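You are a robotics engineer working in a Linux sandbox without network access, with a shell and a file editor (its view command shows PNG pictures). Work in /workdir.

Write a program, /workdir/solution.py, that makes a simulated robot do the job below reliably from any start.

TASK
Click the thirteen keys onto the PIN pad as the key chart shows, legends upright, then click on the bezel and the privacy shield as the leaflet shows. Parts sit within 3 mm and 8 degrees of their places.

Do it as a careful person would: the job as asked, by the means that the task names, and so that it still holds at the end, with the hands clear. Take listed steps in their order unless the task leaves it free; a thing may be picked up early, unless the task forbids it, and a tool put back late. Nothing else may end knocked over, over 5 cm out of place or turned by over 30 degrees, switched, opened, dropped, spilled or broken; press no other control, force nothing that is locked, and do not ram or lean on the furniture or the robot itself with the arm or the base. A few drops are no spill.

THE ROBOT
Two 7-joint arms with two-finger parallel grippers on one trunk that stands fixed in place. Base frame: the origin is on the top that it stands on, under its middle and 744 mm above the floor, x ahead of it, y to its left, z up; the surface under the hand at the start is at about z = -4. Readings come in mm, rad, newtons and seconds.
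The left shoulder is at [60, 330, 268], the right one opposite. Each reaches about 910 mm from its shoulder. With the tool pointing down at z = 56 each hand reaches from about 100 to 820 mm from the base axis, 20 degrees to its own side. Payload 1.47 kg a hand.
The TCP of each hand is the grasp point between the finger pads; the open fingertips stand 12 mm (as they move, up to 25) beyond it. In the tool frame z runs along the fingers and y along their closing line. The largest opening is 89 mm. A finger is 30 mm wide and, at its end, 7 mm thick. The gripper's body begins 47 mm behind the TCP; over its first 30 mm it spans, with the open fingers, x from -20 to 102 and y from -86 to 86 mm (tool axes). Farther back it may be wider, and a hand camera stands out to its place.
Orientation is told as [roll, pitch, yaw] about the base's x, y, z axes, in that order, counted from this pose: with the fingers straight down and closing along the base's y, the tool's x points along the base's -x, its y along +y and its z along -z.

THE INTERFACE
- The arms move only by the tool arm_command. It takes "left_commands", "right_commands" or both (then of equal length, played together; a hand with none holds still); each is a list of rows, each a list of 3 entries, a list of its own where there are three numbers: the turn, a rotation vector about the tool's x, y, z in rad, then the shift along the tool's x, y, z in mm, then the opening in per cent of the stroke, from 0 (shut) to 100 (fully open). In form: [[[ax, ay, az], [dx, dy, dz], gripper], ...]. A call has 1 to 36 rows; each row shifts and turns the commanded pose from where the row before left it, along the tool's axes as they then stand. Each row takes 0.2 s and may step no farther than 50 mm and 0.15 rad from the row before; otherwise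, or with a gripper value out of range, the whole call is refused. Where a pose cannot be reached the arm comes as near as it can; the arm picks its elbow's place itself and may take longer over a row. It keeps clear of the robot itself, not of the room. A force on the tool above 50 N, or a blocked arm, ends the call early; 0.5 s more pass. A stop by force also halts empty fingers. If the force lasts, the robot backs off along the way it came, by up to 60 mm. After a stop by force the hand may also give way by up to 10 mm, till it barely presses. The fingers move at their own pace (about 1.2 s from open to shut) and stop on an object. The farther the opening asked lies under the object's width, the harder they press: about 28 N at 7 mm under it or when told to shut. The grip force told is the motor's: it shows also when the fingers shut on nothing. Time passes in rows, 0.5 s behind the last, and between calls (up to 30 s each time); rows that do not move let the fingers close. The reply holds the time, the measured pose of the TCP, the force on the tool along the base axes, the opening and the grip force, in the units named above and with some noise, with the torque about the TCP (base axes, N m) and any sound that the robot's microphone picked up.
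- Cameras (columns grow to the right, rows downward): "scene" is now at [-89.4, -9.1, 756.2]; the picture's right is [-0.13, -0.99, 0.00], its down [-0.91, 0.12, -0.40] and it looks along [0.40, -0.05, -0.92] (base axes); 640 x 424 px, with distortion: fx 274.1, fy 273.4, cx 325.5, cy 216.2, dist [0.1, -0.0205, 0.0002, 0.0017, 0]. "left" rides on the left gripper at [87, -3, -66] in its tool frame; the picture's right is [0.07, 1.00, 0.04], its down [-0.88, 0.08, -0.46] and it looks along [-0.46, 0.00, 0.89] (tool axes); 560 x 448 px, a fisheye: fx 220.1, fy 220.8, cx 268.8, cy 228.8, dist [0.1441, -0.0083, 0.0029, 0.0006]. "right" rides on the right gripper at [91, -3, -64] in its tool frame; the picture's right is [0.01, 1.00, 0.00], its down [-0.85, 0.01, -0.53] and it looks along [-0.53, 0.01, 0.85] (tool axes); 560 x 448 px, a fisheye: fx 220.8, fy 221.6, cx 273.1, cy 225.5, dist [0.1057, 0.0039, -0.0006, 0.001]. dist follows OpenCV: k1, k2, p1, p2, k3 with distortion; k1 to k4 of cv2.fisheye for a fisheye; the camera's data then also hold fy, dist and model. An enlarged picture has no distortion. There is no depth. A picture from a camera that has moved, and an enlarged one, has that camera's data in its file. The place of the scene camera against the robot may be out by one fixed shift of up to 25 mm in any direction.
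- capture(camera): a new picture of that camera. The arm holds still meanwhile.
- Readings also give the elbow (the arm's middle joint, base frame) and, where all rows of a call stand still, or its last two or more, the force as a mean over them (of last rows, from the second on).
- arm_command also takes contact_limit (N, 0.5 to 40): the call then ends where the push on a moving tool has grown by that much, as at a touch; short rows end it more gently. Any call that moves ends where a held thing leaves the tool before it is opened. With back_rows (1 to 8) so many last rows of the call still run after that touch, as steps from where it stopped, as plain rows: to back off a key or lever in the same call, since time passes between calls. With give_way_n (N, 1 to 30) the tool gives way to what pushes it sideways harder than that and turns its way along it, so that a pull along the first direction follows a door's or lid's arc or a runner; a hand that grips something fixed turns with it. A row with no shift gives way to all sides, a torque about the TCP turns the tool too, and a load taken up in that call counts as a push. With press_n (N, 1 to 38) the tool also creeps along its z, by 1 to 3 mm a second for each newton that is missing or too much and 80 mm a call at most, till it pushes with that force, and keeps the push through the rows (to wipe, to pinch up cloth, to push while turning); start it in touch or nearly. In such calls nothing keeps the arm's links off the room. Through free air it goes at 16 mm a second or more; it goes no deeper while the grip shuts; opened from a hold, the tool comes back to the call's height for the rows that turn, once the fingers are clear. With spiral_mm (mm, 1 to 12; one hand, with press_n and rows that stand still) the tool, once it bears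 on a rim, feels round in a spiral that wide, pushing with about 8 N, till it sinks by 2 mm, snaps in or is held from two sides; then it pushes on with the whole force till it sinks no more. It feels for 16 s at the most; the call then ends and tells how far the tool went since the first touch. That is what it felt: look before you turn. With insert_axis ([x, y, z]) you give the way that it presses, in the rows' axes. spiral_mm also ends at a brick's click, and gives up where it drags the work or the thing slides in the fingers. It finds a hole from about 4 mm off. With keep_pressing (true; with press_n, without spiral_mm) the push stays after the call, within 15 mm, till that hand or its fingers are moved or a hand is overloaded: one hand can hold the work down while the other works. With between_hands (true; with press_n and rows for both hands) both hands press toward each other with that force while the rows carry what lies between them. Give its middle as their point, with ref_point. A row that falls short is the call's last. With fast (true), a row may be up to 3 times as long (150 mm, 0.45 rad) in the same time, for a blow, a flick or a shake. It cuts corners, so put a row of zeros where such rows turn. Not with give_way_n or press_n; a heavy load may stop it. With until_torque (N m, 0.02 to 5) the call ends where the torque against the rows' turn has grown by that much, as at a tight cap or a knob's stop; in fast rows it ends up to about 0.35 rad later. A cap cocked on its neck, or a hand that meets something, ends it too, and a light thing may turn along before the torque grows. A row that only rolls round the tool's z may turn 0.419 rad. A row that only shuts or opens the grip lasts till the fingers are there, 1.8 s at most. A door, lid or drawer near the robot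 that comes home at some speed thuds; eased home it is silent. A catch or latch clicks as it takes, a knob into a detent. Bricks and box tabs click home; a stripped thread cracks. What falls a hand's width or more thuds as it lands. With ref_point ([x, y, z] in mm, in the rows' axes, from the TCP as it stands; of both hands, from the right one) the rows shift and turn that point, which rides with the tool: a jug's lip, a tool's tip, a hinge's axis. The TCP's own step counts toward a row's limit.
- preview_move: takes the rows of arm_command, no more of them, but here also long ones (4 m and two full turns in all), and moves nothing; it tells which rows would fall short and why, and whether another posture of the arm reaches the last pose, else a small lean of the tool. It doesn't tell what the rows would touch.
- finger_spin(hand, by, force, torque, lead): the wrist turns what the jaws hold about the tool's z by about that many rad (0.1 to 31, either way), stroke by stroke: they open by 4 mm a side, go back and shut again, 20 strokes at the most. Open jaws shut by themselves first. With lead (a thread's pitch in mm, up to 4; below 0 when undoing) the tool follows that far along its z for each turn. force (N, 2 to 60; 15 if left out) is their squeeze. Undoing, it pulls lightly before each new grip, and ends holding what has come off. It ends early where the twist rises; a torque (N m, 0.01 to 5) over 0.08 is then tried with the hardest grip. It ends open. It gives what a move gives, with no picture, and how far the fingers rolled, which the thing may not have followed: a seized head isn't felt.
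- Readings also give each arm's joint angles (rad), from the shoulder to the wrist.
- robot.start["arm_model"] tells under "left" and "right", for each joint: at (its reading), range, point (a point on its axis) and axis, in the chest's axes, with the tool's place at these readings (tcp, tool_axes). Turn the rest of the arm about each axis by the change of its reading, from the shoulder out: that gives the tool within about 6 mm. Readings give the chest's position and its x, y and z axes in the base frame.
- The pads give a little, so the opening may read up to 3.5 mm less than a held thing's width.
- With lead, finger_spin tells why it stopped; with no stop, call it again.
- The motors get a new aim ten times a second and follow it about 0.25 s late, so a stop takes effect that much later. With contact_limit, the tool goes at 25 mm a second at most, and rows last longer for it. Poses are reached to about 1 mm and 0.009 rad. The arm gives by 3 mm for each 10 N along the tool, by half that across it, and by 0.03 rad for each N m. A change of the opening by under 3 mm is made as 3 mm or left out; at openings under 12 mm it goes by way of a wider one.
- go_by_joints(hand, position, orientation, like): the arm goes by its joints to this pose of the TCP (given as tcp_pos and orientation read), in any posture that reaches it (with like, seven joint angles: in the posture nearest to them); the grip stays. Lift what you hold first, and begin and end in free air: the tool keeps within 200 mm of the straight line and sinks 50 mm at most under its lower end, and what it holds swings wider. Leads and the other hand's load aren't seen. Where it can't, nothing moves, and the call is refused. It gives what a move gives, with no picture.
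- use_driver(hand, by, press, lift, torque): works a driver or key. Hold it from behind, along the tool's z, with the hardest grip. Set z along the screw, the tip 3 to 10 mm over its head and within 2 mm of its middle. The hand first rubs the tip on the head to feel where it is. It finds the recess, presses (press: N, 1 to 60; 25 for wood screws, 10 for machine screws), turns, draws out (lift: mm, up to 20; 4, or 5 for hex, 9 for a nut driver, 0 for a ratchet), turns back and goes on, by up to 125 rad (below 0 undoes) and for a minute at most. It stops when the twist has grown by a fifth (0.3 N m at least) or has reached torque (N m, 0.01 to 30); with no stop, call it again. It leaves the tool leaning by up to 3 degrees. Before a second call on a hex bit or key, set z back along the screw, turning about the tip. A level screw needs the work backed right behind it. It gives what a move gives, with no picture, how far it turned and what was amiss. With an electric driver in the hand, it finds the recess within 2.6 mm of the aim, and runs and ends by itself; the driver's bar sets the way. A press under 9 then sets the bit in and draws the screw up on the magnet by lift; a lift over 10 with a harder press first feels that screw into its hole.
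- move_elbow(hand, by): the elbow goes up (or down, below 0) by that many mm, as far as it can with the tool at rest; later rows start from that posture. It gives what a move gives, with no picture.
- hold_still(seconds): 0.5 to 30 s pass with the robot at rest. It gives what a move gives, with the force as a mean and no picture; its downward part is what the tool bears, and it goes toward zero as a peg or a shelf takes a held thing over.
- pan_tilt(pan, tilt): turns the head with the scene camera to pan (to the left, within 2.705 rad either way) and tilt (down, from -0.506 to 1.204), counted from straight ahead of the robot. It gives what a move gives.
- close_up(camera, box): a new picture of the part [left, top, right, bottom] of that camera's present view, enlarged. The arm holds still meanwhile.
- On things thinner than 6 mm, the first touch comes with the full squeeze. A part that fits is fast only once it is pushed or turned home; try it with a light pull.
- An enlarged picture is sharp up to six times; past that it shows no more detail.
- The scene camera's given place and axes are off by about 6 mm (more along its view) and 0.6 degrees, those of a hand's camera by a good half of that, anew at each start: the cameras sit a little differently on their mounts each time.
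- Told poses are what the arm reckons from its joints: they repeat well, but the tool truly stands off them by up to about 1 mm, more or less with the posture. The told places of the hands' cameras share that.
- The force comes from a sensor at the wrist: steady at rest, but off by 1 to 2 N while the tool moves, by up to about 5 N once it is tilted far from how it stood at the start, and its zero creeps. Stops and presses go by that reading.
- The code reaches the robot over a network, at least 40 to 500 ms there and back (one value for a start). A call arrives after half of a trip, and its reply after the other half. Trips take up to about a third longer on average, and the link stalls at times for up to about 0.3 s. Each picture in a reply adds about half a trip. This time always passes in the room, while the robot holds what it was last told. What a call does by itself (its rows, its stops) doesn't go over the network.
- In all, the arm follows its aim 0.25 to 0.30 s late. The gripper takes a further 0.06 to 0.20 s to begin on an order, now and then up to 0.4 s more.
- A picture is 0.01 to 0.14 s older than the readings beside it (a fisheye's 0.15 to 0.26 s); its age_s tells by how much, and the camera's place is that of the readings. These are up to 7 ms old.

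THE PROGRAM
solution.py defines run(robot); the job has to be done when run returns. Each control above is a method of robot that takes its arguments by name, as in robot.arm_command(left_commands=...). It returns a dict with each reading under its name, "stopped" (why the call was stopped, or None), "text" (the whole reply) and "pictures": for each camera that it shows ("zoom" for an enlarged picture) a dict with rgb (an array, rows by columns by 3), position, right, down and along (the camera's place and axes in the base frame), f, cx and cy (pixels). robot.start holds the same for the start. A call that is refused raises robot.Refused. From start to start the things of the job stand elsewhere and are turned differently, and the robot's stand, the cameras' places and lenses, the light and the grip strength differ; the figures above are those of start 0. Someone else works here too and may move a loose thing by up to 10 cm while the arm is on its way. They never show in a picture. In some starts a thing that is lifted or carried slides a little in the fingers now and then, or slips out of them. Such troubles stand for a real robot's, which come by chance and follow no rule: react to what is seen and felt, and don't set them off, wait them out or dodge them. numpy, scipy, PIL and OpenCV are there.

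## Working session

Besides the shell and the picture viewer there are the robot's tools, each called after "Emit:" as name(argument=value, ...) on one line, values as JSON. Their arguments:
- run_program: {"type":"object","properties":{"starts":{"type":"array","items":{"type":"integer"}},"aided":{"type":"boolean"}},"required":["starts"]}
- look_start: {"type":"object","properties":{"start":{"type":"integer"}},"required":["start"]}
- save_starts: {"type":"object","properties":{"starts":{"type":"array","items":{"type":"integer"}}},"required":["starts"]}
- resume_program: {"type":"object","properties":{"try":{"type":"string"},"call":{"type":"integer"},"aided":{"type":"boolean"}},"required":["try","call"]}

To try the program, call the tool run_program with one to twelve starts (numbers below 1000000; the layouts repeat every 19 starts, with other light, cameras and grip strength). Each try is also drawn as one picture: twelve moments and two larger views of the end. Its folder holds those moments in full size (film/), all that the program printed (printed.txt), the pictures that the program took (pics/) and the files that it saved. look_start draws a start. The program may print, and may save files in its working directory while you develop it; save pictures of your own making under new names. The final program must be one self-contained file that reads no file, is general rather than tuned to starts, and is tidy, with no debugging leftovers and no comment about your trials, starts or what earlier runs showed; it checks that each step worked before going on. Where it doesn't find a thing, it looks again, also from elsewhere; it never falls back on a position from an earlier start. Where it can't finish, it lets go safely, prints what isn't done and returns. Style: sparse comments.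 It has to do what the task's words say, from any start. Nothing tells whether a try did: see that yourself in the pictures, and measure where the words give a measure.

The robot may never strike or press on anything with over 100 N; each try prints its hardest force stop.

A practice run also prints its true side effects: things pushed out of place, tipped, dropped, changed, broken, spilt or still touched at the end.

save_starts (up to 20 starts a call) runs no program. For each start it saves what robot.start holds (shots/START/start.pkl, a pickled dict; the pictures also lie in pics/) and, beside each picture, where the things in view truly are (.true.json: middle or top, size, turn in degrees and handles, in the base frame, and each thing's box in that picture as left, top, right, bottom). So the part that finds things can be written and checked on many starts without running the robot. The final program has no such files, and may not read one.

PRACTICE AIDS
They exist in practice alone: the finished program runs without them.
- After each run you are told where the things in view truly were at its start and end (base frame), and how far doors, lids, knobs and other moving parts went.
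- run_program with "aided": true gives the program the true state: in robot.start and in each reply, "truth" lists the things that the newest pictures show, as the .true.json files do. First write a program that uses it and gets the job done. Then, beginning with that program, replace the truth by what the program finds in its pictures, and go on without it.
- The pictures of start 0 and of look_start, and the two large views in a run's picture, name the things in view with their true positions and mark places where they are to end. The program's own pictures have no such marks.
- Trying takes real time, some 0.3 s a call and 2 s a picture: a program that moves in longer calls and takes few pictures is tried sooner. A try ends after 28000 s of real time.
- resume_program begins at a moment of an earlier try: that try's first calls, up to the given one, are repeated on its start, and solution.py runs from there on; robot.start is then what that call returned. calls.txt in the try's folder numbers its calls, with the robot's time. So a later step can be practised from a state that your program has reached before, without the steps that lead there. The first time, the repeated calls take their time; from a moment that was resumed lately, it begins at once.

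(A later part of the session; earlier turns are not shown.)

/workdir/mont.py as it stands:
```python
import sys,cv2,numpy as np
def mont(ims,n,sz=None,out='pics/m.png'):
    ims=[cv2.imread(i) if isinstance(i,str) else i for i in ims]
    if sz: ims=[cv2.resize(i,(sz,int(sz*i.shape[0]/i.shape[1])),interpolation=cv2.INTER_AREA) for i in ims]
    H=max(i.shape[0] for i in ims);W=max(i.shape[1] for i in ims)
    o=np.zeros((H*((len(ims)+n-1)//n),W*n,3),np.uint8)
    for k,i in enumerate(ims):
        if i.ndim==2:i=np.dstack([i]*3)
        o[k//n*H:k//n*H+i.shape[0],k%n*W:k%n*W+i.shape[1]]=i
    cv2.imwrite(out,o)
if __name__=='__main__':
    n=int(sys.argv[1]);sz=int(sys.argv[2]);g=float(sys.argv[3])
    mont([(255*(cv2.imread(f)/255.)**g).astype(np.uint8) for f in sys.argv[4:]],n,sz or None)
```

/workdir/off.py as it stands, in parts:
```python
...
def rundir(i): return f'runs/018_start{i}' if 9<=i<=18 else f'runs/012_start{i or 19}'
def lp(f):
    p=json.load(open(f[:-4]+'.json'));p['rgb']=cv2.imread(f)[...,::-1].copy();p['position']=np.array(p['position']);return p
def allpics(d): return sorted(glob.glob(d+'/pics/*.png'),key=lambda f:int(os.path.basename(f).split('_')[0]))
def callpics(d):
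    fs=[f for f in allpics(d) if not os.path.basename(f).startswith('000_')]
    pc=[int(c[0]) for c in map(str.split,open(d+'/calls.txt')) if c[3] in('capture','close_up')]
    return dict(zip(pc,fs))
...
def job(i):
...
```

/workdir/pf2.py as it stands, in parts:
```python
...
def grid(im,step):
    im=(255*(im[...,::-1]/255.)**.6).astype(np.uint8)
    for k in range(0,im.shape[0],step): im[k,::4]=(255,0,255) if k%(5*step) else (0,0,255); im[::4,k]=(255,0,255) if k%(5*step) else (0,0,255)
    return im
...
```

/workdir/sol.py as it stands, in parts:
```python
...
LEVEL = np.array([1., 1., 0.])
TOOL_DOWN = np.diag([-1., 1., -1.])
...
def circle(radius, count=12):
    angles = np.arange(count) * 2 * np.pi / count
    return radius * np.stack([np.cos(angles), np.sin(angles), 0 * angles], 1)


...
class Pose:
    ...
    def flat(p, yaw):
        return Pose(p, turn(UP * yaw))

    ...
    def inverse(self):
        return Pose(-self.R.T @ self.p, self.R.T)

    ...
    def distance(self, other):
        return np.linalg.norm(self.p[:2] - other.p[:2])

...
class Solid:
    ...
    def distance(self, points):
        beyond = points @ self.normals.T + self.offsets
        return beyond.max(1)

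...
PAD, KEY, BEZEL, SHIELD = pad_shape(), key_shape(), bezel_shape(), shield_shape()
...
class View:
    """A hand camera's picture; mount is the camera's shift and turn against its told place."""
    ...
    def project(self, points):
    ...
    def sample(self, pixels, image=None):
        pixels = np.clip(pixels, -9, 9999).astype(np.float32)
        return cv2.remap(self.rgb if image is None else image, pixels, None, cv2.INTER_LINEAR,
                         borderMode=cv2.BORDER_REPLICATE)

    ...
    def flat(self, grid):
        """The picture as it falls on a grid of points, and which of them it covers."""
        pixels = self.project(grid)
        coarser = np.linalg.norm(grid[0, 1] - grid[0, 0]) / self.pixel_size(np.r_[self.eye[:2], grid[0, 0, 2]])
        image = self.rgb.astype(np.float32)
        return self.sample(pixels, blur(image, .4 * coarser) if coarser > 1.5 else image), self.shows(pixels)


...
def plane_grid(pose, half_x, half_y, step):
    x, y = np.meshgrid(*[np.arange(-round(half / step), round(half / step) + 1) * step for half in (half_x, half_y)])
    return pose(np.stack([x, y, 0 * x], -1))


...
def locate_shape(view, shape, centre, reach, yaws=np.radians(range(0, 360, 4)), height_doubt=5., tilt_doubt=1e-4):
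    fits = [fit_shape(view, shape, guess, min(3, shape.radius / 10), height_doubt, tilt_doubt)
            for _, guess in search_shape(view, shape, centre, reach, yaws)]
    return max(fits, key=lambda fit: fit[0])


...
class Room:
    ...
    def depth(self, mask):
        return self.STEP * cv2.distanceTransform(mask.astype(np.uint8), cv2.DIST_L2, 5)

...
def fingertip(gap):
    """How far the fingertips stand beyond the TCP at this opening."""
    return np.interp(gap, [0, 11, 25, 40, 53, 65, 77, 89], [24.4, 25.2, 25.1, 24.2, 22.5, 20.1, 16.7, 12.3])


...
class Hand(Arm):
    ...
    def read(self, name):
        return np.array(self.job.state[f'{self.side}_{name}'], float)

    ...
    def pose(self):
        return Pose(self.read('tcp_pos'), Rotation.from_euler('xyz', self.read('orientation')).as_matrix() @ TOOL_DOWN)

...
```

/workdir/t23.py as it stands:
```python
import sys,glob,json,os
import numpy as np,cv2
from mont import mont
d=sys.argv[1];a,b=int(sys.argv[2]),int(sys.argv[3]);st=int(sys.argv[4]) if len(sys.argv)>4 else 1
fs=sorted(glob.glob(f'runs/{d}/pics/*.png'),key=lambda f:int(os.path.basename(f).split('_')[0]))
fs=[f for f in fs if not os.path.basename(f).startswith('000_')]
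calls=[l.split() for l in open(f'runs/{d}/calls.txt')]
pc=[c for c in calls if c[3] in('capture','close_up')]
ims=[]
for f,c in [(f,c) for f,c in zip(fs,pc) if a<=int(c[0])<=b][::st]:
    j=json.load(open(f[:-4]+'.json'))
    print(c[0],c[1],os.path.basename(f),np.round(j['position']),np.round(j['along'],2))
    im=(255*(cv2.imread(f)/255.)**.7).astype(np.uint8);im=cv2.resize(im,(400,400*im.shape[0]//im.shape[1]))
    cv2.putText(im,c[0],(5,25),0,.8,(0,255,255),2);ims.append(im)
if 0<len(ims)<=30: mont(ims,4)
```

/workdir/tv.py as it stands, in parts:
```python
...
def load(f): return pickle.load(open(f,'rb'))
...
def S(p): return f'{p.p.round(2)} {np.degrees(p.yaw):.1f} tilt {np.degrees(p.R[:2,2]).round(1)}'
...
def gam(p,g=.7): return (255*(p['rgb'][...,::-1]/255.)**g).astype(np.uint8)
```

View /workdir/pics/m.png

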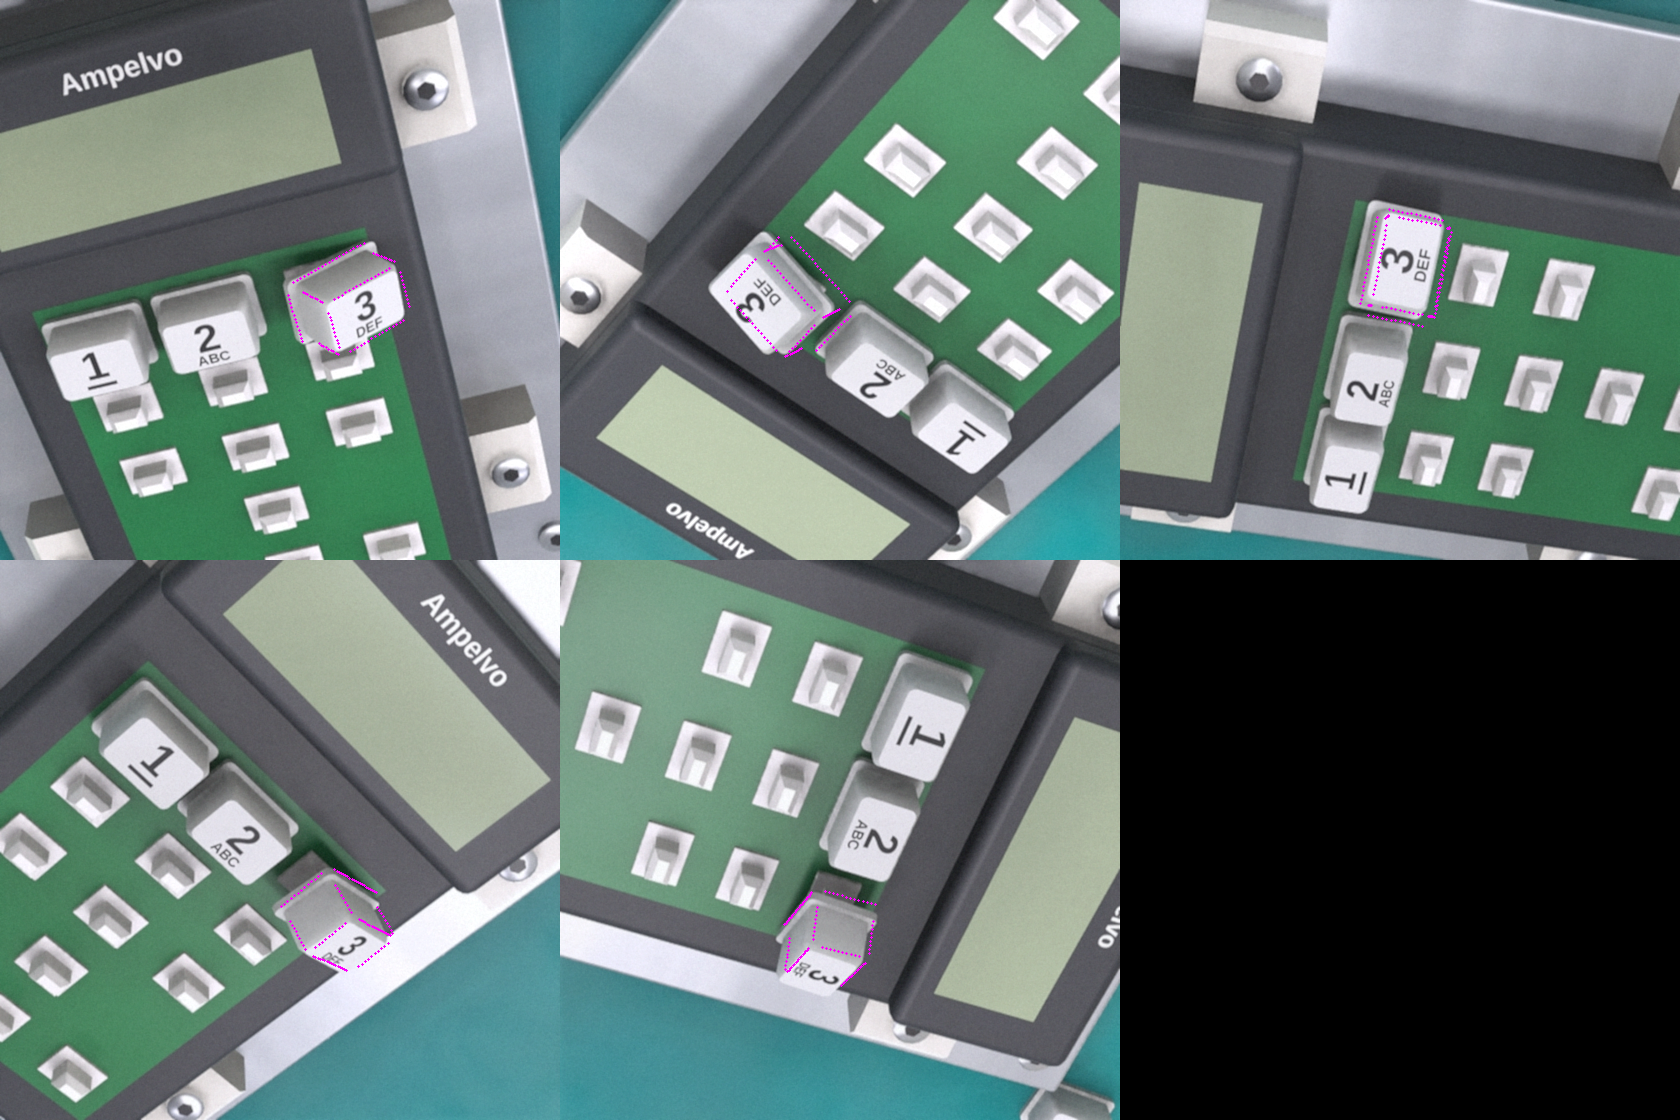

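```bash
cd /workdir && python3 t23.py 018_start17 17 95 | cut -c1-70
```

```text
20 41.8 025_zoom.png [432. 278. 307.] [-0.21 -0.42 -0.88]
23 45.0 029_zoom.png [413. 221. 207.] [-0.47 -0.05 -0.88]
26 47.1 032_zoom.png [487. 212. 181.] [-0.48  0.   -0.88]
29 51.1 036_zoom.png [407. 320. 182.] [-0.   -0.47 -0.88]
33 56.1 040_zoom.png [301. 239. 182.] [ 0.47 -0.   -0.88]
45 81.9 056_zoom.png [446. 213. 299.] [-0.52  0.16 -0.84]
48 84.8 060_zoom.png [396. 220. 200.] [-0.14  0.53 -0.84]
51 86.8 063_zoom.png [380. 143. 175.] [ 0.08  0.54 -0.84]
54 90.7 067_zoom.png [479. 220. 176.] [-0.54  0.08 -0.84]
57 94.7 070_zoom.png [404. 318. 176.] [-0.08 -0.53 -0.84]
68 118.0 085_zoom.png [457. 215. 284.] [-0.52  0.16 -0.84]
71 121.7 089_zoom.png [ 238. -117.  281.] [-0.19  0.52 -0.83]
77 131.4 096_zoom.png [ 646. -194.  397.] [-0.44 -0.15 -0.88]
78 132.7 097_zoom.png [ 646. -194.  397.] [-0.45 -0.15 -0.88]
81 135.9 100_zoom.png [510. -71. 288.] [-0.39 -0.27 -0.88]
85 142.1 105_zoom.png [ 369. -551.  397.] [-0.4   0.24 -0.88]
86 143.8 106_zoom.png [ 369. -551.  397.] [-0.4   0.24 -0.88]
87 144.6 107_zoom.png [ 369. -551.  397.] [-0.4   0.24 -0.88]
91 149.9 112_zoom.png [ 626. -431.  395.] [-0.47  0.04 -0.88]
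92 151.3 113_zoom.png [ 627. -431.  395.] [-0.47  0.04 -0.88]
95 156.7 117_zoom.png [ 236. -471.  288.] [-0.42 -0.21 -0.88]
```

```bash
cd /workdir && cat > t25.py <<'EOF'
from off import *
j=job(17);cp=callpics(rundir(17));h=j.hands[1]
for k in(45,48,51,54,57,68,276,285,288,291,294,297):
  for m in (h.mount,np.zeros(6)):
    v=View(lp(cp[k]),m);s,p=locate_shape(v,PAD,j.pad.p,8,j.pad.yaw+np.radians([-2,0,2]),height_doubt=8,tilt_doubt=.02)
    print(k,round(s,2),(p.p-j.pad.p).round(2),S(p)[-25:],end=' | ')
  print()
EOF
python3 t25.py; grep -h mount runs/017*/out.txt runs/012*/out.txt | cut -c1-150 | head -30
```

```text
45 1.0 [ 0.3  -0.27  0.4 ]  ] -98.1 tilt [-0.3 -1.1] | 45 1.0 [-6.5  -2.01 -6.46] 4] -96.8 tilt [-0.1  0. ] | 
48 1.0 [-0.26  0.9   0.28] 7] -98.1 tilt [-1.  -0.9] | 48 1.0 [-2.47  6.72 -6.46] 4] -96.8 tilt [ 0.1 -0.5] | 
51 0.99 [-0.32 -1.74  0.87] 6] -98.5 tilt [-1.2 -0.3] | 51 0.99 [-1.15  4.67 -6.02] 8] -97.2 tilt [ 0.  -0.4] | 
54 1.0 [-0.07  0.21  1.07] 6] -97.4 tilt [ 0.4 -1.1] | 54 1.0 [-6.45 -0.7  -5.86] .14] -96.1 tilt [0.4 0.1] | 
57 1.0 [0.6  0.51 1.16] .16] -97.7 tilt [1.1 0.2] | 57 1.0 [ 1.46 -5.88 -5.77] 3] -96.4 tilt [-0.1  0.3] | 
68 1.0 [-1.3   2.21  1.23] 3] -98.0 tilt [ 0.1 -1. ] | 68 1.0 [-8.08  0.47 -5.57] 3] -96.7 tilt [ 0.3 -0.1] | 
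276 0.86 [-1.14  2.88  1.47] 7] -97.6 tilt [ 0.2 -1.2] | 276 0.86 [-7.91  1.17 -5.33] 7] -96.3 tilt [ 0.4 -0.4] | 
285 0.63 [0.6  3.13 1.97] 7] -98.1 tilt [ 0.2 -1.1] | 285 0.63 [-6.92  0.25 -5.29] .71] -96.8 tilt [0.5 0. ] | 
288 0.56 [ 2.84 -0.95  1.61] 1] -98.8 tilt [-0.9  0.5] | 288 0.57 [ 4.85  5.4  -4.7 ]  ] -97.5 tilt [-0.1 -0.4] | 
291 0.65 [2.59 0.79 2.33] 3] -97.9 tilt [-1.1 -0.5] | 291 0.65 [-3.02  5.42 -4.16] 4] -96.5 tilt [ 0.1 -0.2] | 
294 0.65 [-0.68  2.06  2.95] 5] -97.6 tilt [ 0.8 -0.7] | 294 0.65 [-2.34 -6.   -4.77] 3] -96.3 tilt [-0.1  0. ] | 
297 0.59 [-0.63 -0.62  2.28] .28] -97.3 tilt [1.  0.5] | 297 0.59 [ 5.   -5.71 -5.12] 8] -96.0 tilt [-0.1 -0. ] | 
right mount [ 1.673 -3.302 -1.318 -0.005  0.008  0.004] rms 0.45 touch -1.7 pad [347.1  73.5  20.5] [[-0.1, -0.1, -0.1], [-0.0, 0.0, 0.0], [-0.1, 0.2,
left mount [ 0.952  0.658  0.532 -0.005 -0.001  0.007] rms 0.42 touch 1.0 pad [347.7  73.9  21.3] [[-0.1, 0.0, 0.1], [-0.0, -0.1, 0.0], [-0.1, 0.1, 0.
right mount [ 5.240e-01  8.930e-01 -1.332e+00  4.000e-03  3.000e-03 -1.000e-03] rms 0.51 touch 0.2 pad [340.2 -13.5  29.8] [[0.1, -0.1, -0.3], [-0.2, 
left mount [-9.110e-01 -7.660e-01  6.721e+00 -4.000e-03 -1.000e-03  4.000e-03] rms 0.35 touch -6.9 pad [339.9 -13.2  29.6] [[0.1, 0.1, -0.0], [-0.0, -
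right mount [-4.651e+00  2.220e+00 -2.070e+00 -4.000e-03 -2.000e-03  0.000e+00] rms 0.34 touch 2.7 pad [ 325.7 -106.6   25.8] [[-0.0, -0.0, -0.0], [-0
left mount [ 4.041e+00  7.440e-01  3.402e+00  3.000e-03 -5.000e-03  2.000e-03] rms 1.27 touch -9.0 pad [ 325.4 -106.2   26. ] [[0.6, 0.5, 0.0], [-0.1,
right mount [ 0.574  3.042 -1.909 -0.009  0.    -0.01 ] rms 1.13 touch 7.9 pad [313.2 140.6  25.6] [[0.2, 0.4, 0.2], [0.5, -0.4, -0.0], [-0.5, -0.1, 0
left mount [ 5.621e+00 -1.442e+00 -1.907e+00  5.000e-03 -1.800e-02  7.000e-03] rms 1.12 touch 1.9 pad [313.1 139.6  26. ] [[-0.1, -0.1, -0.1], [-0.1, 
right mount [ 2.141 -2.473  0.288 -0.003  0.008 -0.003] rms 0.69 touch -1.2 pad [323.2 -27.3  23.8] [[0.3, -0.0, -0.1], [-0.3, -0.0, -0.1], [0.1, -0.1
left mount [ 1.137  3.451 -2.424 -0.009 -0.01   0.008] rms 0.99 touch 5.2 pad [323.8 -26.1  24.2] [[-0.1, 0.2, -0.3], [0.5, -0.1, 0.3], [-0.3, -0.2, -
right mount [ 3.640e-01 -9.860e-01 -7.607e+00  2.000e-03  4.000e-03  9.000e-03] rms 0.95 touch 4.8 pad [328.7 109.3  28.8] [[0.1, -0.2, 0.1], [-0.2, 0
left mount [-2.844  3.042 -1.41   0.007 -0.006 -0.007] rms 1.0 touch 3.0 pad [328.6 109.5  29.1] [[-0.2, -0.5, 0.1], [-0.3, 0.4, 0.1], [0.1, -0.0, 0.1
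right mount [-1.058 -2.807 -0.666 -0.007  0.    -0.007] rms 0.48 touch -1.9 pad [347.1  74.2  24.2] [[-0.2, 0.0, 0.1], [0.2, 0.2, -0.0], [0.0, -0.2, -
left mount [ 0.21   1.494  0.441 -0.002  0.004 -0.004] rms 0.31 touch 0.3 pad [346.8  74.1  23.9] [[0.2, -0.1, -0.1], [-0.1, -0.1, 0.0], [0.1, 0.1, 0.
right mount [ 1.566 -2.368  2.593  0.003 -0.005  0.006] rms 0.39 touch -5.3 pad [315.7  -2.2  30.6] [[0.1, -0.1, 0.2], [0.1, 0.2, 0.0], [0.0, -0.1, 0.
left mount [-1.826e+00  2.204e+00 -4.609e+00 -3.000e-03 -2.000e-03  7.000e-03] rms 0.4 touch 3.8 pad [315.2  -2.6  30. ] [[0.2, 0.1, 0.0], [0.0, 0.0, 
right mount [ 2.573e+00 -2.813e+00  1.495e+00 -1.000e-03  3.000e-03  1.000e-03] rms 0.4 touch -2.3 pad [340.1 -13.   24. ] [[0.0, -0.2, 0.1], [-0.0, -
left mount [-3.000e-02  4.079e+00 -5.190e-01  0.000e+00  6.000e-03  3.000e-03] rms 0.33 touch 2.7 pad [339.7 -12.9  23.9] [[0.1, -0.0, -0.0], [-0.1, 0
right mount [ 2.676 -1.639  3.068  0.006 -0.006  0.01 ] rms 0.52 touch -3.9 pad [316.6 -12.   23.4] [[0.1, 0.1, 0.1], [-0.0, -0.0, -0.0], [0.0, -0.1, 
left mount [-4.361e+00 -3.190e+00  3.015e+00 -3.000e-03  4.000e-03  0.000e+00] rms 0.3 touch -4.5 pad [316.2 -11.6  23.1] [[-0.1, 0.0, 0.1], [0.1, -0.
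right mount [ 1.511 -1.549  0.713 -0.009 -0.006 -0.   ] rms 0.5 touch -1.1 pad [286.6 -37.6  25.8] [[-0.1, -0.0, 0.1], [0.2, -0.0, 0.0], [-0.1, -0.0, 
left mount [-1.7190e+00 -9.4700e-01 -1.1925e+01  6.0000e-03  4.0000e-03 -3.0000e-03] rms 0.38 touch 8.6 pad [287.5 -37.7  25.9] [[-0.1, 0.0, 0.1], [0.
right mount [-7.660e-01  1.074e+00  3.509e+00 -2.000e-03 -5.000e-03  3.000e-03] rms 0.52 touch -2.5 pad [ 325.7 -106.8   26.1] [[-0.0, 0.2, -0.0], [0.
left mount [ 2.980e+00  1.288e+00  3.614e+00  7.000e-03 -2.000e-03  2.000e-03] rms 0.37 touch -1.7 pad [ 325.8 -106.7   26.2] [[0.2, 0.0, -0.1], [-0.0
right mount [ 2.264e+00  4.849e+00  5.256e+00 -8.000e-03 -3.000e-03  1.900e-02] rms 0.77 touch -3.6 pad [314.2 139.4  24.9] [[0.1, 0.0, 0.1], [0.2, 0.
left mount [ 1.252e+00  3.728e+00 -5.505e+00  2.000e-03  5.000e-03  5.000e-03] rms 0.46 touch 5.3 pad [313.4 140.2  24.6] [[0.1, -0.1, 0.0], [-0.2, -0
right mount [-2.543e+00 -1.149e+00 -2.704e+00  3.000e-03 -0.000e+00  2.000e-03] rms 0.35 touch 1.8 pad [323.5 -26.   22.3] [[0.1, -0.2, 0.1], [-0.1, -
left mount [-2.402e+00  3.669e+00 -1.482e+00  4.000e-03 -2.000e-03 -1.000e-03] rms 0.28 touch 2.2 pad [324.  -26.5  22.7] [[0.0, -0.0, 0.1], [-0.1, 0.
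right mount [-1.287e+00 -3.533e+00 -2.115e+00 -8.000e-03 -3.000e-03  7.000e-03] rms 0.31 touch 0.4 pad [321.5  10.1  26.3] [[-0.1, -0.0, -0.1], [-0.1,
left mount [-1.800e-02 -9.240e-01 -4.791e+00 -5.000e-03  2.000e-03  1.000e-03] rms 0.45 touch 2.4 pad [322.   11.   25.9] [[0.1, 0.1, 0.0], [0.0, -0.1
```

```bash
cd /workdir && python3 - <<'EOF'
from tv import *
R=[]
for d in glob.glob('runs/01[2-7]_*'):
    if not os.path.exists(d+'/log.pkl'): continue
    L=load(d+'/log.pkl');rms=[float(x) for x in re.findall(r'rms (\S+)',open(d+'/out.txt').read())]
    g=[(L[k][2]['t']-L[k-1][2]['t'],next(iter(L[k][2]['pictures'].values()))['age_s']) for k in range(15,70) if L[k][0]=='close_up' and L[k-1][0]=='arm_command']
    g=np.median(g,0);R.append((round(g[0]-g[1],2),d[5:],rms))
for r in sorted(R): print(r[0],r[2],end=' | ')
EOF
```

```text
Traceback (most recent call last):
  File "<stdin>", line 6, in <module>
KeyError: 't'
```

```bash
cd /workdir && python3 - <<'EOF'
from tv import *
R=[]
for d in glob.glob('runs/01[2-7]_*'):
    if not os.path.exists(d+'/log.pkl'): continue
    L=load(d+'/log.pkl');rms=[float(x) for x in re.findall(r'rms (\S+)',open(d+'/out.txt').read())]
    t={int(c[0]):float(c[1]) for c in map(str.split,open(d+'/calls.txt'))}
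    g=[(t[k]-t[k-1],next(iter(L[k][2]['pictures'].values()))['age_s']) for k in range(15,70) if L[k][0]=='close_up' and L[k-1][0]=='arm_command']
    g=np.mean(g,0);R.append((round(float(g[0]-g[1]),2),d[5:],rms))
for r in sorted(R): print(r[0],r[2],end=' | ')
EOF
```

```text
-0.16 [1.13, 1.12] | -0.15 [0.76, 0.79] | -0.15 [0.81, 0.48] | -0.13 [0.93, 0.75] | -0.12 [0.84, 0.79] | -0.11 [0.69, 0.99] | -0.1 [0.34, 1.27] | -0.09 [0.41, 0.63] | -0.09 [0.95, 1.0] | -0.07 [0.52, 0.3] | -0.05 [0.55, 0.33] | -0.05 [0.42, 0.46] | -0.03 [0.33, 0.57] | -0.03 [0.45, 0.42] | -0.02 [0.36, 0.6] | -0.01 [0.52, 0.37] | 0.0 [0.31, 0.45] | 0.0 [0.55, 0.35] | 0.01 [0.77, 0.46] | 0.01 [0.42, 0.37] | 0.03 [0.8, 0.53] | 0.05 [0.41, 0.43] | 0.07 [0.4, 0.33] | 0.08 [0.5, 0.42] | 0.08 [0.46, 0.46] | 0.09 [0.5, 0.38] | 0.09 [0.36, 0.67] | 0.09 [0.46, 0.32] | 0.09 [0.38, 0.55] | 0.09 [0.51, 0.35] | 0.11 [0.4, 0.32] | 0.12 [0.49, 0.39] | 0.15 [0.33, 0.44] | 0.16 [0.35, 0.28] | 0.18 [0.28, 0.3] | 0.21 [0.39, 0.4] | 0.22 [0.5, 0.28] | 0.23 [0.48, 0.31] | 0.25 [0.46, 0.32] | 
```

```bash
cd /workdir && cat > t26.py <<'EOF'
from off import *
im=np.full((800,1200,3),255,np.uint8)
for i in range(19):
    j=job(i);n,e=j.room.walls[0];yaw=np.arctan2(-n[0],n[1]);B=Pose.flat(j.pad.p*LEVEL,yaw).inverse()
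    P=np.array([B(p.pose.p) for p in j.parts if p.pose]);Q=np.array([p.pose.p for p in j.parts if p.pose])
    px=lambda q:(int(600-q[1]),int(400-q[0]))
    for q in P: cv2.circle(im,px(q),3,(200,0,0),-1)
    for s,p in j.room.solids[5:]:
        c=B(p(s.corners[[0,4]]));cv2.line(im,px(c[0]),px(c[1]),(0,0,255))
    for h in j.hands: cv2.circle(im,px(B(h.base)),6,(0,150,0),1)
    lab,_=ndimage.label(j.room.depth(j.room.votes>0)>6);pts=j.room.grid[lab==np.bincount(lab[lab>0]).argmax()]
    print(i,len(P),'yaw',round(np.degrees(yaw)),'padyaw',round(np.degrees(j.pad.yaw-yaw)+90),'x',P[:,0].min().round(),P[:,0].max().round(),'y',P[:,1].min().round(),P[:,1].max().round(),'r',np.hypot(*P[:,:2].T).max().round(),
      'wall',round(e-j.pad.p@n),'back',round(np.quantile(B(pts)[:,0],.998)),'col',min(np.hypot(*(Q-h.base)[:,:2].T).min() for h in j.hands).round(),'mast',np.hypot(*Q[:,:2].T).min().round())
cv2.imwrite('pics/m.png',im)
EOF
python3 t26.py; python3 t23.py 018_start10 60 2077 8 | awk '{gsub(/[\[\]]/,""); printf "%s:(%d,%d,%d) ", $1,$4,$5,$6}'
```

```text
0 15 yaw -4 padyaw 0 x -201.0 143.0 y -327.0 266.0 r 327.0 wall 604 back 402 col 121.0 mast 124.0
1 15 yaw 2 padyaw -1 x -254.0 142.0 y -301.0 332.0 r 394.0 wall 601 back 402 col 103.0 mast 129.0
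2 15 yaw 3 padyaw 0 x -129.0 119.0 y -277.0 309.0 r 319.0 wall 600 back 399 col 182.0 mast 241.0
3 15 yaw 8 padyaw 0 x -133.0 130.0 y -297.0 299.0 r 301.0 wall 601 back 404 col 185.0 mast 186.0
4 15 yaw 12 padyaw 2 x -181.0 150.0 y -418.0 278.0 r 418.0 wall 608 back 403 col 133.0 mast 142.0
5 15 yaw -3 padyaw 0 x -208.0 149.0 y -289.0 287.0 r 337.0 wall 600 back 397 col 156.0 mast 181.0
6 15 yaw 1 padyaw 0 x -265.0 159.0 y -415.0 301.0 r 415.0 wall 605 back 403 col 148.0 mast 127.0
7 15 yaw 8 padyaw 0 x -224.0 112.0 y -358.0 334.0 r 370.0 wall 601 back 400 col 93.0 mast 93.0
8 15 yaw -4 padyaw 0 x -185.0 121.0 y -413.0 337.0 r 413.0 wall 603 back 403 col 153.0 mast 148.0
9 15 yaw 2 padyaw 0 x -285.0 128.0 y -305.0 291.0 r 340.0 wall 598 back 401 col 88.0 mast 92.0
10 15 yaw -2 padyaw -1 x -248.0 126.0 y -398.0 330.0 r 398.0 wall 600 back 406 col 117.0 mast 99.0
11 15 yaw -12 padyaw 0 x -178.0 135.0 y -359.0 285.0 r 365.0 wall 597 back 401 col 124.0 mast 239.0
12 15 yaw 4 padyaw 0 x -191.0 96.0 y -356.0 291.0 r 400.0 wall 608 back 403 col 120.0 mast 132.0
13 15 yaw -14 padyaw 0 x -200.0 119.0 y -279.0 340.0 r 341.0 wall 602 back 406 col 135.0 mast 85.0
14 15 yaw -8 padyaw -1 x -251.0 80.0 y -359.0 305.0 r 370.0 wall 600 back 400 col 109.0 mast 182.0
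15 15 yaw 3 padyaw 0 x -235.0 67.0 y -272.0 275.0 r 276.0 wall 601 back 405 col 243.0 mast 134.0
16 15 yaw 12 padyaw 0 x -273.0 97.0 y -372.0 315.0 r 372.0 wall 598 back 398 col 104.0 mast 188.0
17 15 yaw -2 padyaw -6 x -267.0 148.0 y -322.0 333.0 r 347.0 wall 617 back 420 col 147.0 mast 229.0
18 15 yaw 3 padyaw 0 x -198.0 147.0 y -276.0 288.0 r 289.0 wall 600 back 398 col 117.0 mast 218.0
61:(304,144,177) 96:(204,31,289) 124:(478,211,116) 179:(332,-129,117) 240:(345,94,288) 317:(43,-38,289) 368:(298,387,182) 430:(345,93,288) 470:(260,112,121) 532:(342,15,285) 582:(269,145,149) 633:(268,145,148) 683:(268,144,148) 734:(269,145,148) 800:(312,-94,284) 838:(317,38,121) 871:(369,-78,178) 901:(444,64,288) 929:(534,-11,230) 956:(110,100,229) 989:(231,162,230) 1015:(336,296,231) 1046:(224,-159,230) 1081:(-68,-505,359) 1115:(266,-254,359) 1156:(270,88,285) 1190:(339,-384,288) 1225:(339,-239,288) 1247:(451,21,288) 1275:(539,55,230) 1301:(155,233,230) 1332:(428,233,230) 1360:(639,14,360) 1390:(128,121,394) 1417:(379,352,285) 1446:(416,482,356) 1482:(324,168,289) 1510:(355,2,229) 1538:(360,210,230) 1569:(498,181,230) 1596:(364,162,228) 1627:(366,15,251) 1655:(424,68,250) 1684:(460,94,231) 1712:(301,-281,230) 1741:(325,-42,365) 1770:(349,-274,368) 1803:(628,399,356) 1841:(216,-392,398) 1874:(246,-202,287) 1905:(297,-208,229) 1964:(346,93,289) 2004:(389,197,175) 
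```

View /workdir/pics/m.png

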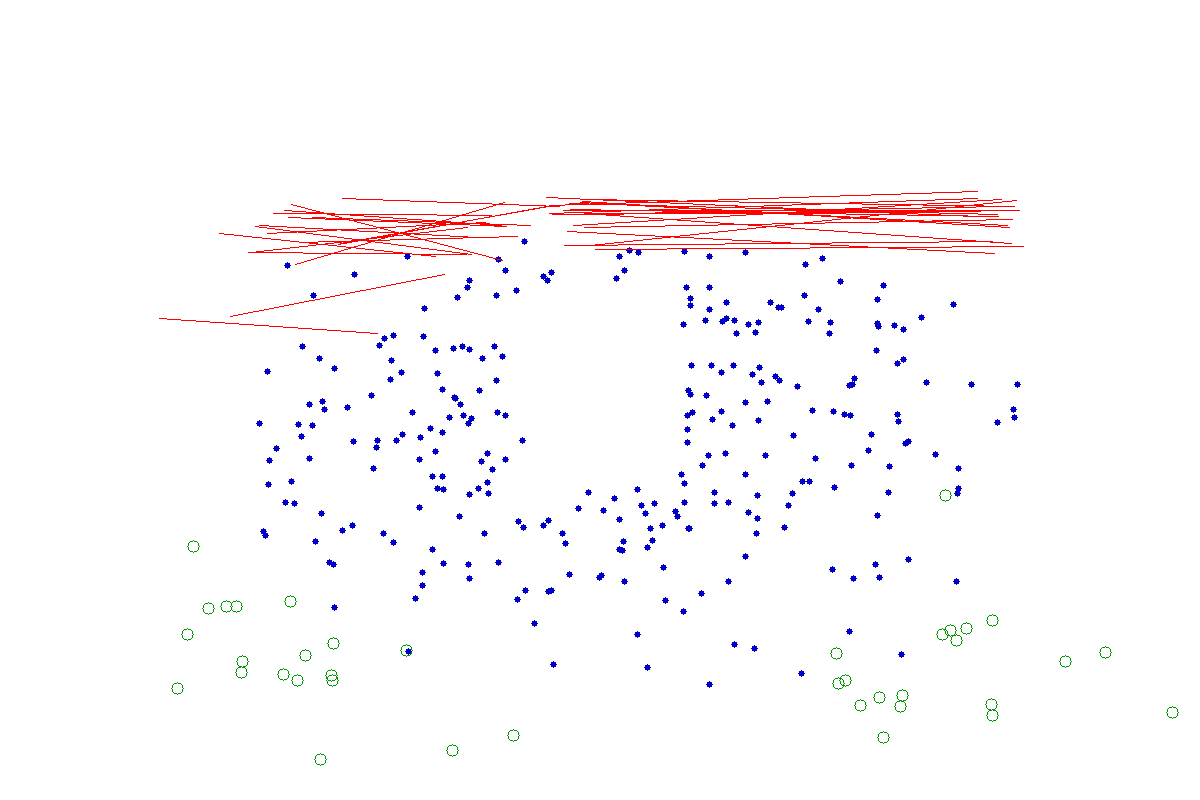

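```bash
cd /workdir && python3 t23.py 018_start10 560 830 | wc -l; sed -n 570,660p runs/018_start10/calls.txt | awk '{printf "%s:%.1f%s ", $1,$2-p,substr($4,1,1); p=$2}'
```

```text
42
570:858.1p 571:0.9a 572:3.1a 573:0.1c 574:1.0a 575:2.7a 576:1.3a 577:2.1a 578:1.5a 579:1.6g 580:0.3p 581:6.4a 582:0.2c 583:1.8a 584:1.8g 585:0.1p 586:4.5a 587:4.3a 588:4.7a 589:1.3a 590:2.5a 591:0.2p 592:1.5a 593:0.1c 594:0.7p 595:1.5a 596:0.1c 597:1.4p 598:0.9a 599:3.1a 600:0.1c 601:1.0a 602:2.7a 603:1.3a 604:2.3a 605:1.5a 606:0.2p 607:4.5a 608:0.1c 609:1.8a 610:0.2p 611:4.5a 612:4.3a 613:4.4a 614:1.3a 615:2.4a 616:0.2p 617:1.5a 618:0.1c 619:0.6p 620:1.5a 621:0.2c 622:1.3p 623:0.9a 624:3.1a 625:0.1c 626:1.0a 627:2.7a 628:1.5a 629:2.3a 630:1.5a 631:0.1p 632:4.5a 633:0.2c 634:1.8a 635:0.2p 636:4.5a 637:4.3a 638:4.9a 639:1.1a 640:2.5a 641:0.1p 642:1.7a 643:0.1c 644:0.6p 645:1.5a 646:0.2c 647:1.3p 648:0.8a 649:3.1a 650:0.2c 651:1.0a 652:2.6a 653:1.5a 654:2.1a 655:1.5a 656:0.2p 657:4.5a 658:0.1c 659:1.8a 660:0.2p 
```

View /workdir/pics/m.png

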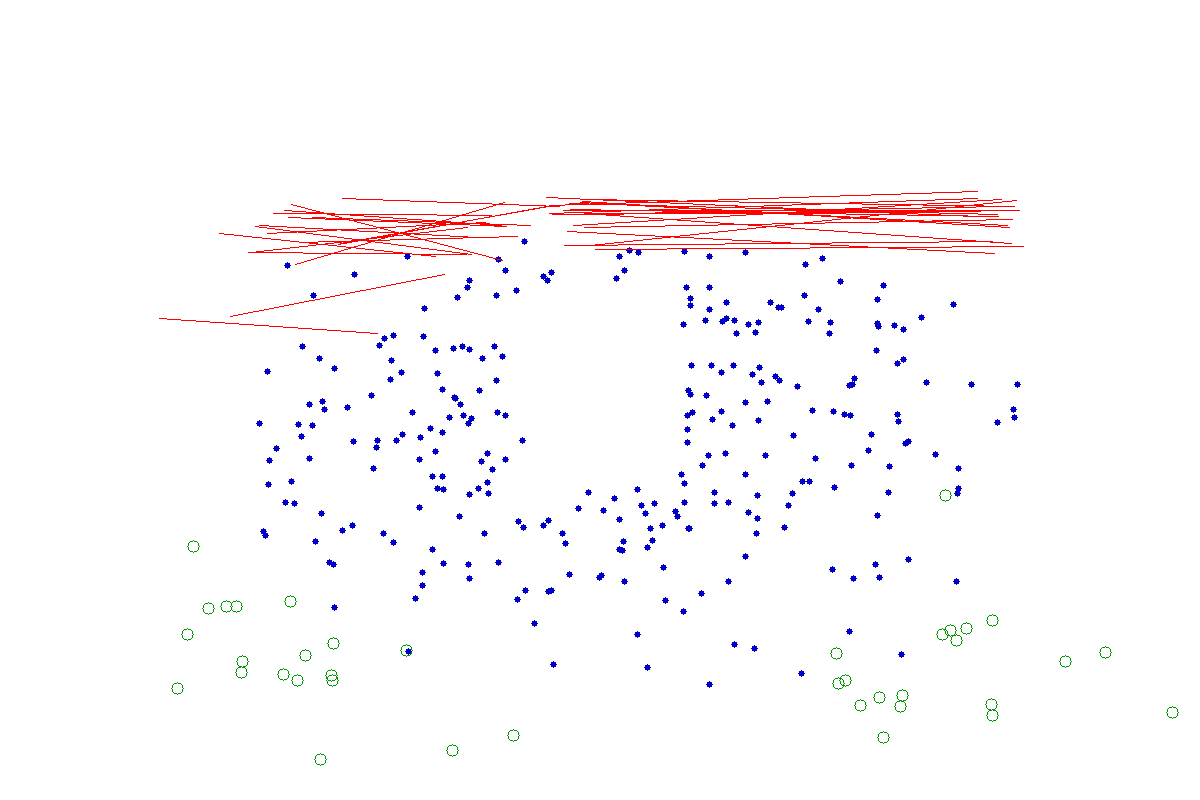

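```bash
cd /workdir && cat > t27.py <<'EOF'
from off import *
d='runs/'+sys.argv[1];cp=callpics(d);ims=[]
for k in map(int,sys.argv[2:]):
    k=min(cp,key=lambda c:abs(c-k));im=cv2.resize(gam(lp(cp[k]),.8),(400,400));cv2.putText(im,str(k),(5,25),0,.8,(0,255,255),2);ims.append(im)
mont(ims,4)
EOF
python3 t27.py 018_start10 573 582 608 633 895 906 1920 1930; python3 t23.py 018_start10 1880 1990 | awk '{gsub(/[\[\]]/,""); printf "%s:(%d,%d,%d) ", $1,$4,$5,$6}'; echo;  python3 t23.py 018_start10 760 930 | awk '{gsub(/[\[\]]/,""); printf "%s:(%d,%d,%d) ", $1,$4,$5,$6}'; python3 t27.py 018_start10 573 582 608 633 895 906 1920 1930
```

```text
1880:(252,-202,359) 1885:(272,-290,358) 1888:(339,-237,288) 1891:(460,-245,290) 1894:(53,-79,288) 1897:(199,-87,288) 1902:(361,26,230) 1905:(297,-208,229) 1908:(402,-110,229) 1911:(221,52,229) 1914:(135,-62,230) 1933:(371,-18,288) 1936:(396,10,179) 1940:(396,10,121) 1948:(271,118,153) 1964:(346,93,289) 1965:(345,93,289) 1969:(371,-39,179) 1973:(372,-40,120) 1981:(169,68,152) 
779:(263,155,116) 783:(245,173,64) 797:(310,-94,365) 800:(312,-94,284) 806:(310,40,179) 810:(309,33,120) 819:(325,-24,288) 823:(377,-76,180) 827:(372,-75,121) 831:(320,-10,288) 834:(318,42,179) 838:(317,38,121) 846:(324,-21,288) 849:(317,32,179) 853:(315,26,120) 857:(324,-19,288) 860:(382,-80,179) 864:(376,-74,121) 868:(319,-9,289) 871:(369,-78,178) 875:(365,-72,122) 879:(321,-10,289) 882:(319,35,178) 886:(316,32,121) 894:(327,-14,287) 897:(328,-14,369) 900:(443,64,288) 901:(444,64,288) 906:(501,178,228) 909:(432,-56,229) 912:(538,41,229) 915:(360,205,230) 918:(273,94,229) 923:(503,127,230) 926:(423,-102,230) 929:(534,-11,230) 
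```

View /workdir/pics/m.png

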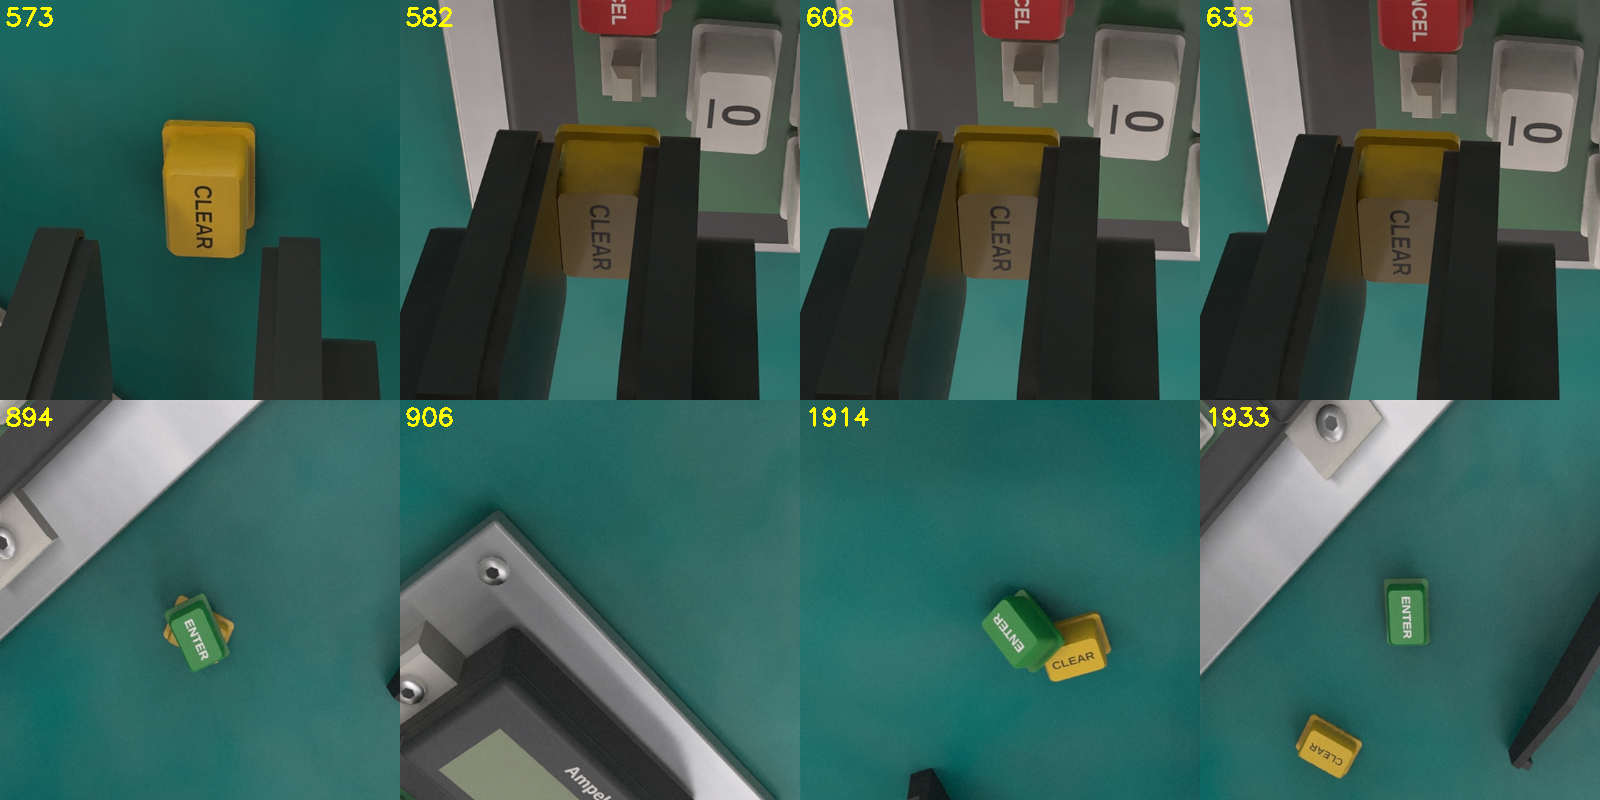

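```bash
cd /workdir && cat > t28.py <<'EOF'
from off import *
D=[]
for d in sorted(glob.glob('runs/01[2-7]_*')):
    if not os.path.exists(d+'/log.pkl'): continue
    L=load(d+'/log.pkl');out=open(d+'/out.txt').read();fs=[f for f in allpics(d) if not os.path.basename(f).startswith('000_')];it=iter(fs);st={};n0=len(D)
    M={s:np.array(re.findall(s+r' mount \[([^]]*)\]',out)[-1].split(),float) for s in('left','right')}
    for k,(n,a,r) in enumerate(L):
        st.update(r)
        if k and r.get('pictures'):
            f=next(it,None);s=a['camera']
            if n=='close_up' and f and 9.5<st[s+'_finger_gap']<19 and st[s+'_finger_force']>10:
                tool=Pose(st[s+'_tcp_pos'],Rotation.from_euler('xyz',st[s+'_orientation']).as_matrix()@TOOL_DOWN)
                D.append((f,k,M[s],tool.p,tool.R,st[s+'_finger_gap']))
for i in range(9,19):
    j=job(i);d=rundir(i);calls={int(c[0]):c[3] for c in map(str.split,open(d+'/calls.txt'))}
    for k,f in callpics(d).items():
        p=json.load(open(f[:-4]+'.json'))
        if 'zoom' in f and 112<p['position'][2]-j.pad.p[2]<135 and p['f']>1000:
            cam=Pose(p['position'],Rotation.from_matrix(np.stack([p['right'],p['down'],p['along']],1)).as_matrix())
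            h=min(j.hands,key=lambda h:(cam@h.camera.inverse()).R[2,2]);tool=cam@h.camera.inverse()
            if tool.distance(j.pad)<55: D.append((f,k,h.mount,tool.p,tool.R,12 if abs(tool.R[:,1]@j.pad.R[:,1])>.7 else 17))
pickle.dump(D,open('/tmp/held.pkl','wb'));print(len(D),sum(x[5]>14.5 for x in D))
def strips(D):
    o=[]
    for f,k,m,p,R,g in D:
        v=View(lp(f),m);G=plane_grid(Pose(p,R)@Pose((0,0,fingertip(12)-4.8)),26,3,.15).transpose(1,0,2)[::-1,::6]
        o.append((255*(v.sample(v.project(G))[...,::-1]/255.)**.6).astype(np.uint8))
    return np.hstack(o)
A=[x for x in D if x[5]<14.5];B=[x for x in D if x[5]>14.5]
mont([strips(A[-230:]),strips(A[:230]),strips(B[-230:])],1)
EOF
python3 t28.py
```

```text
618 313
```

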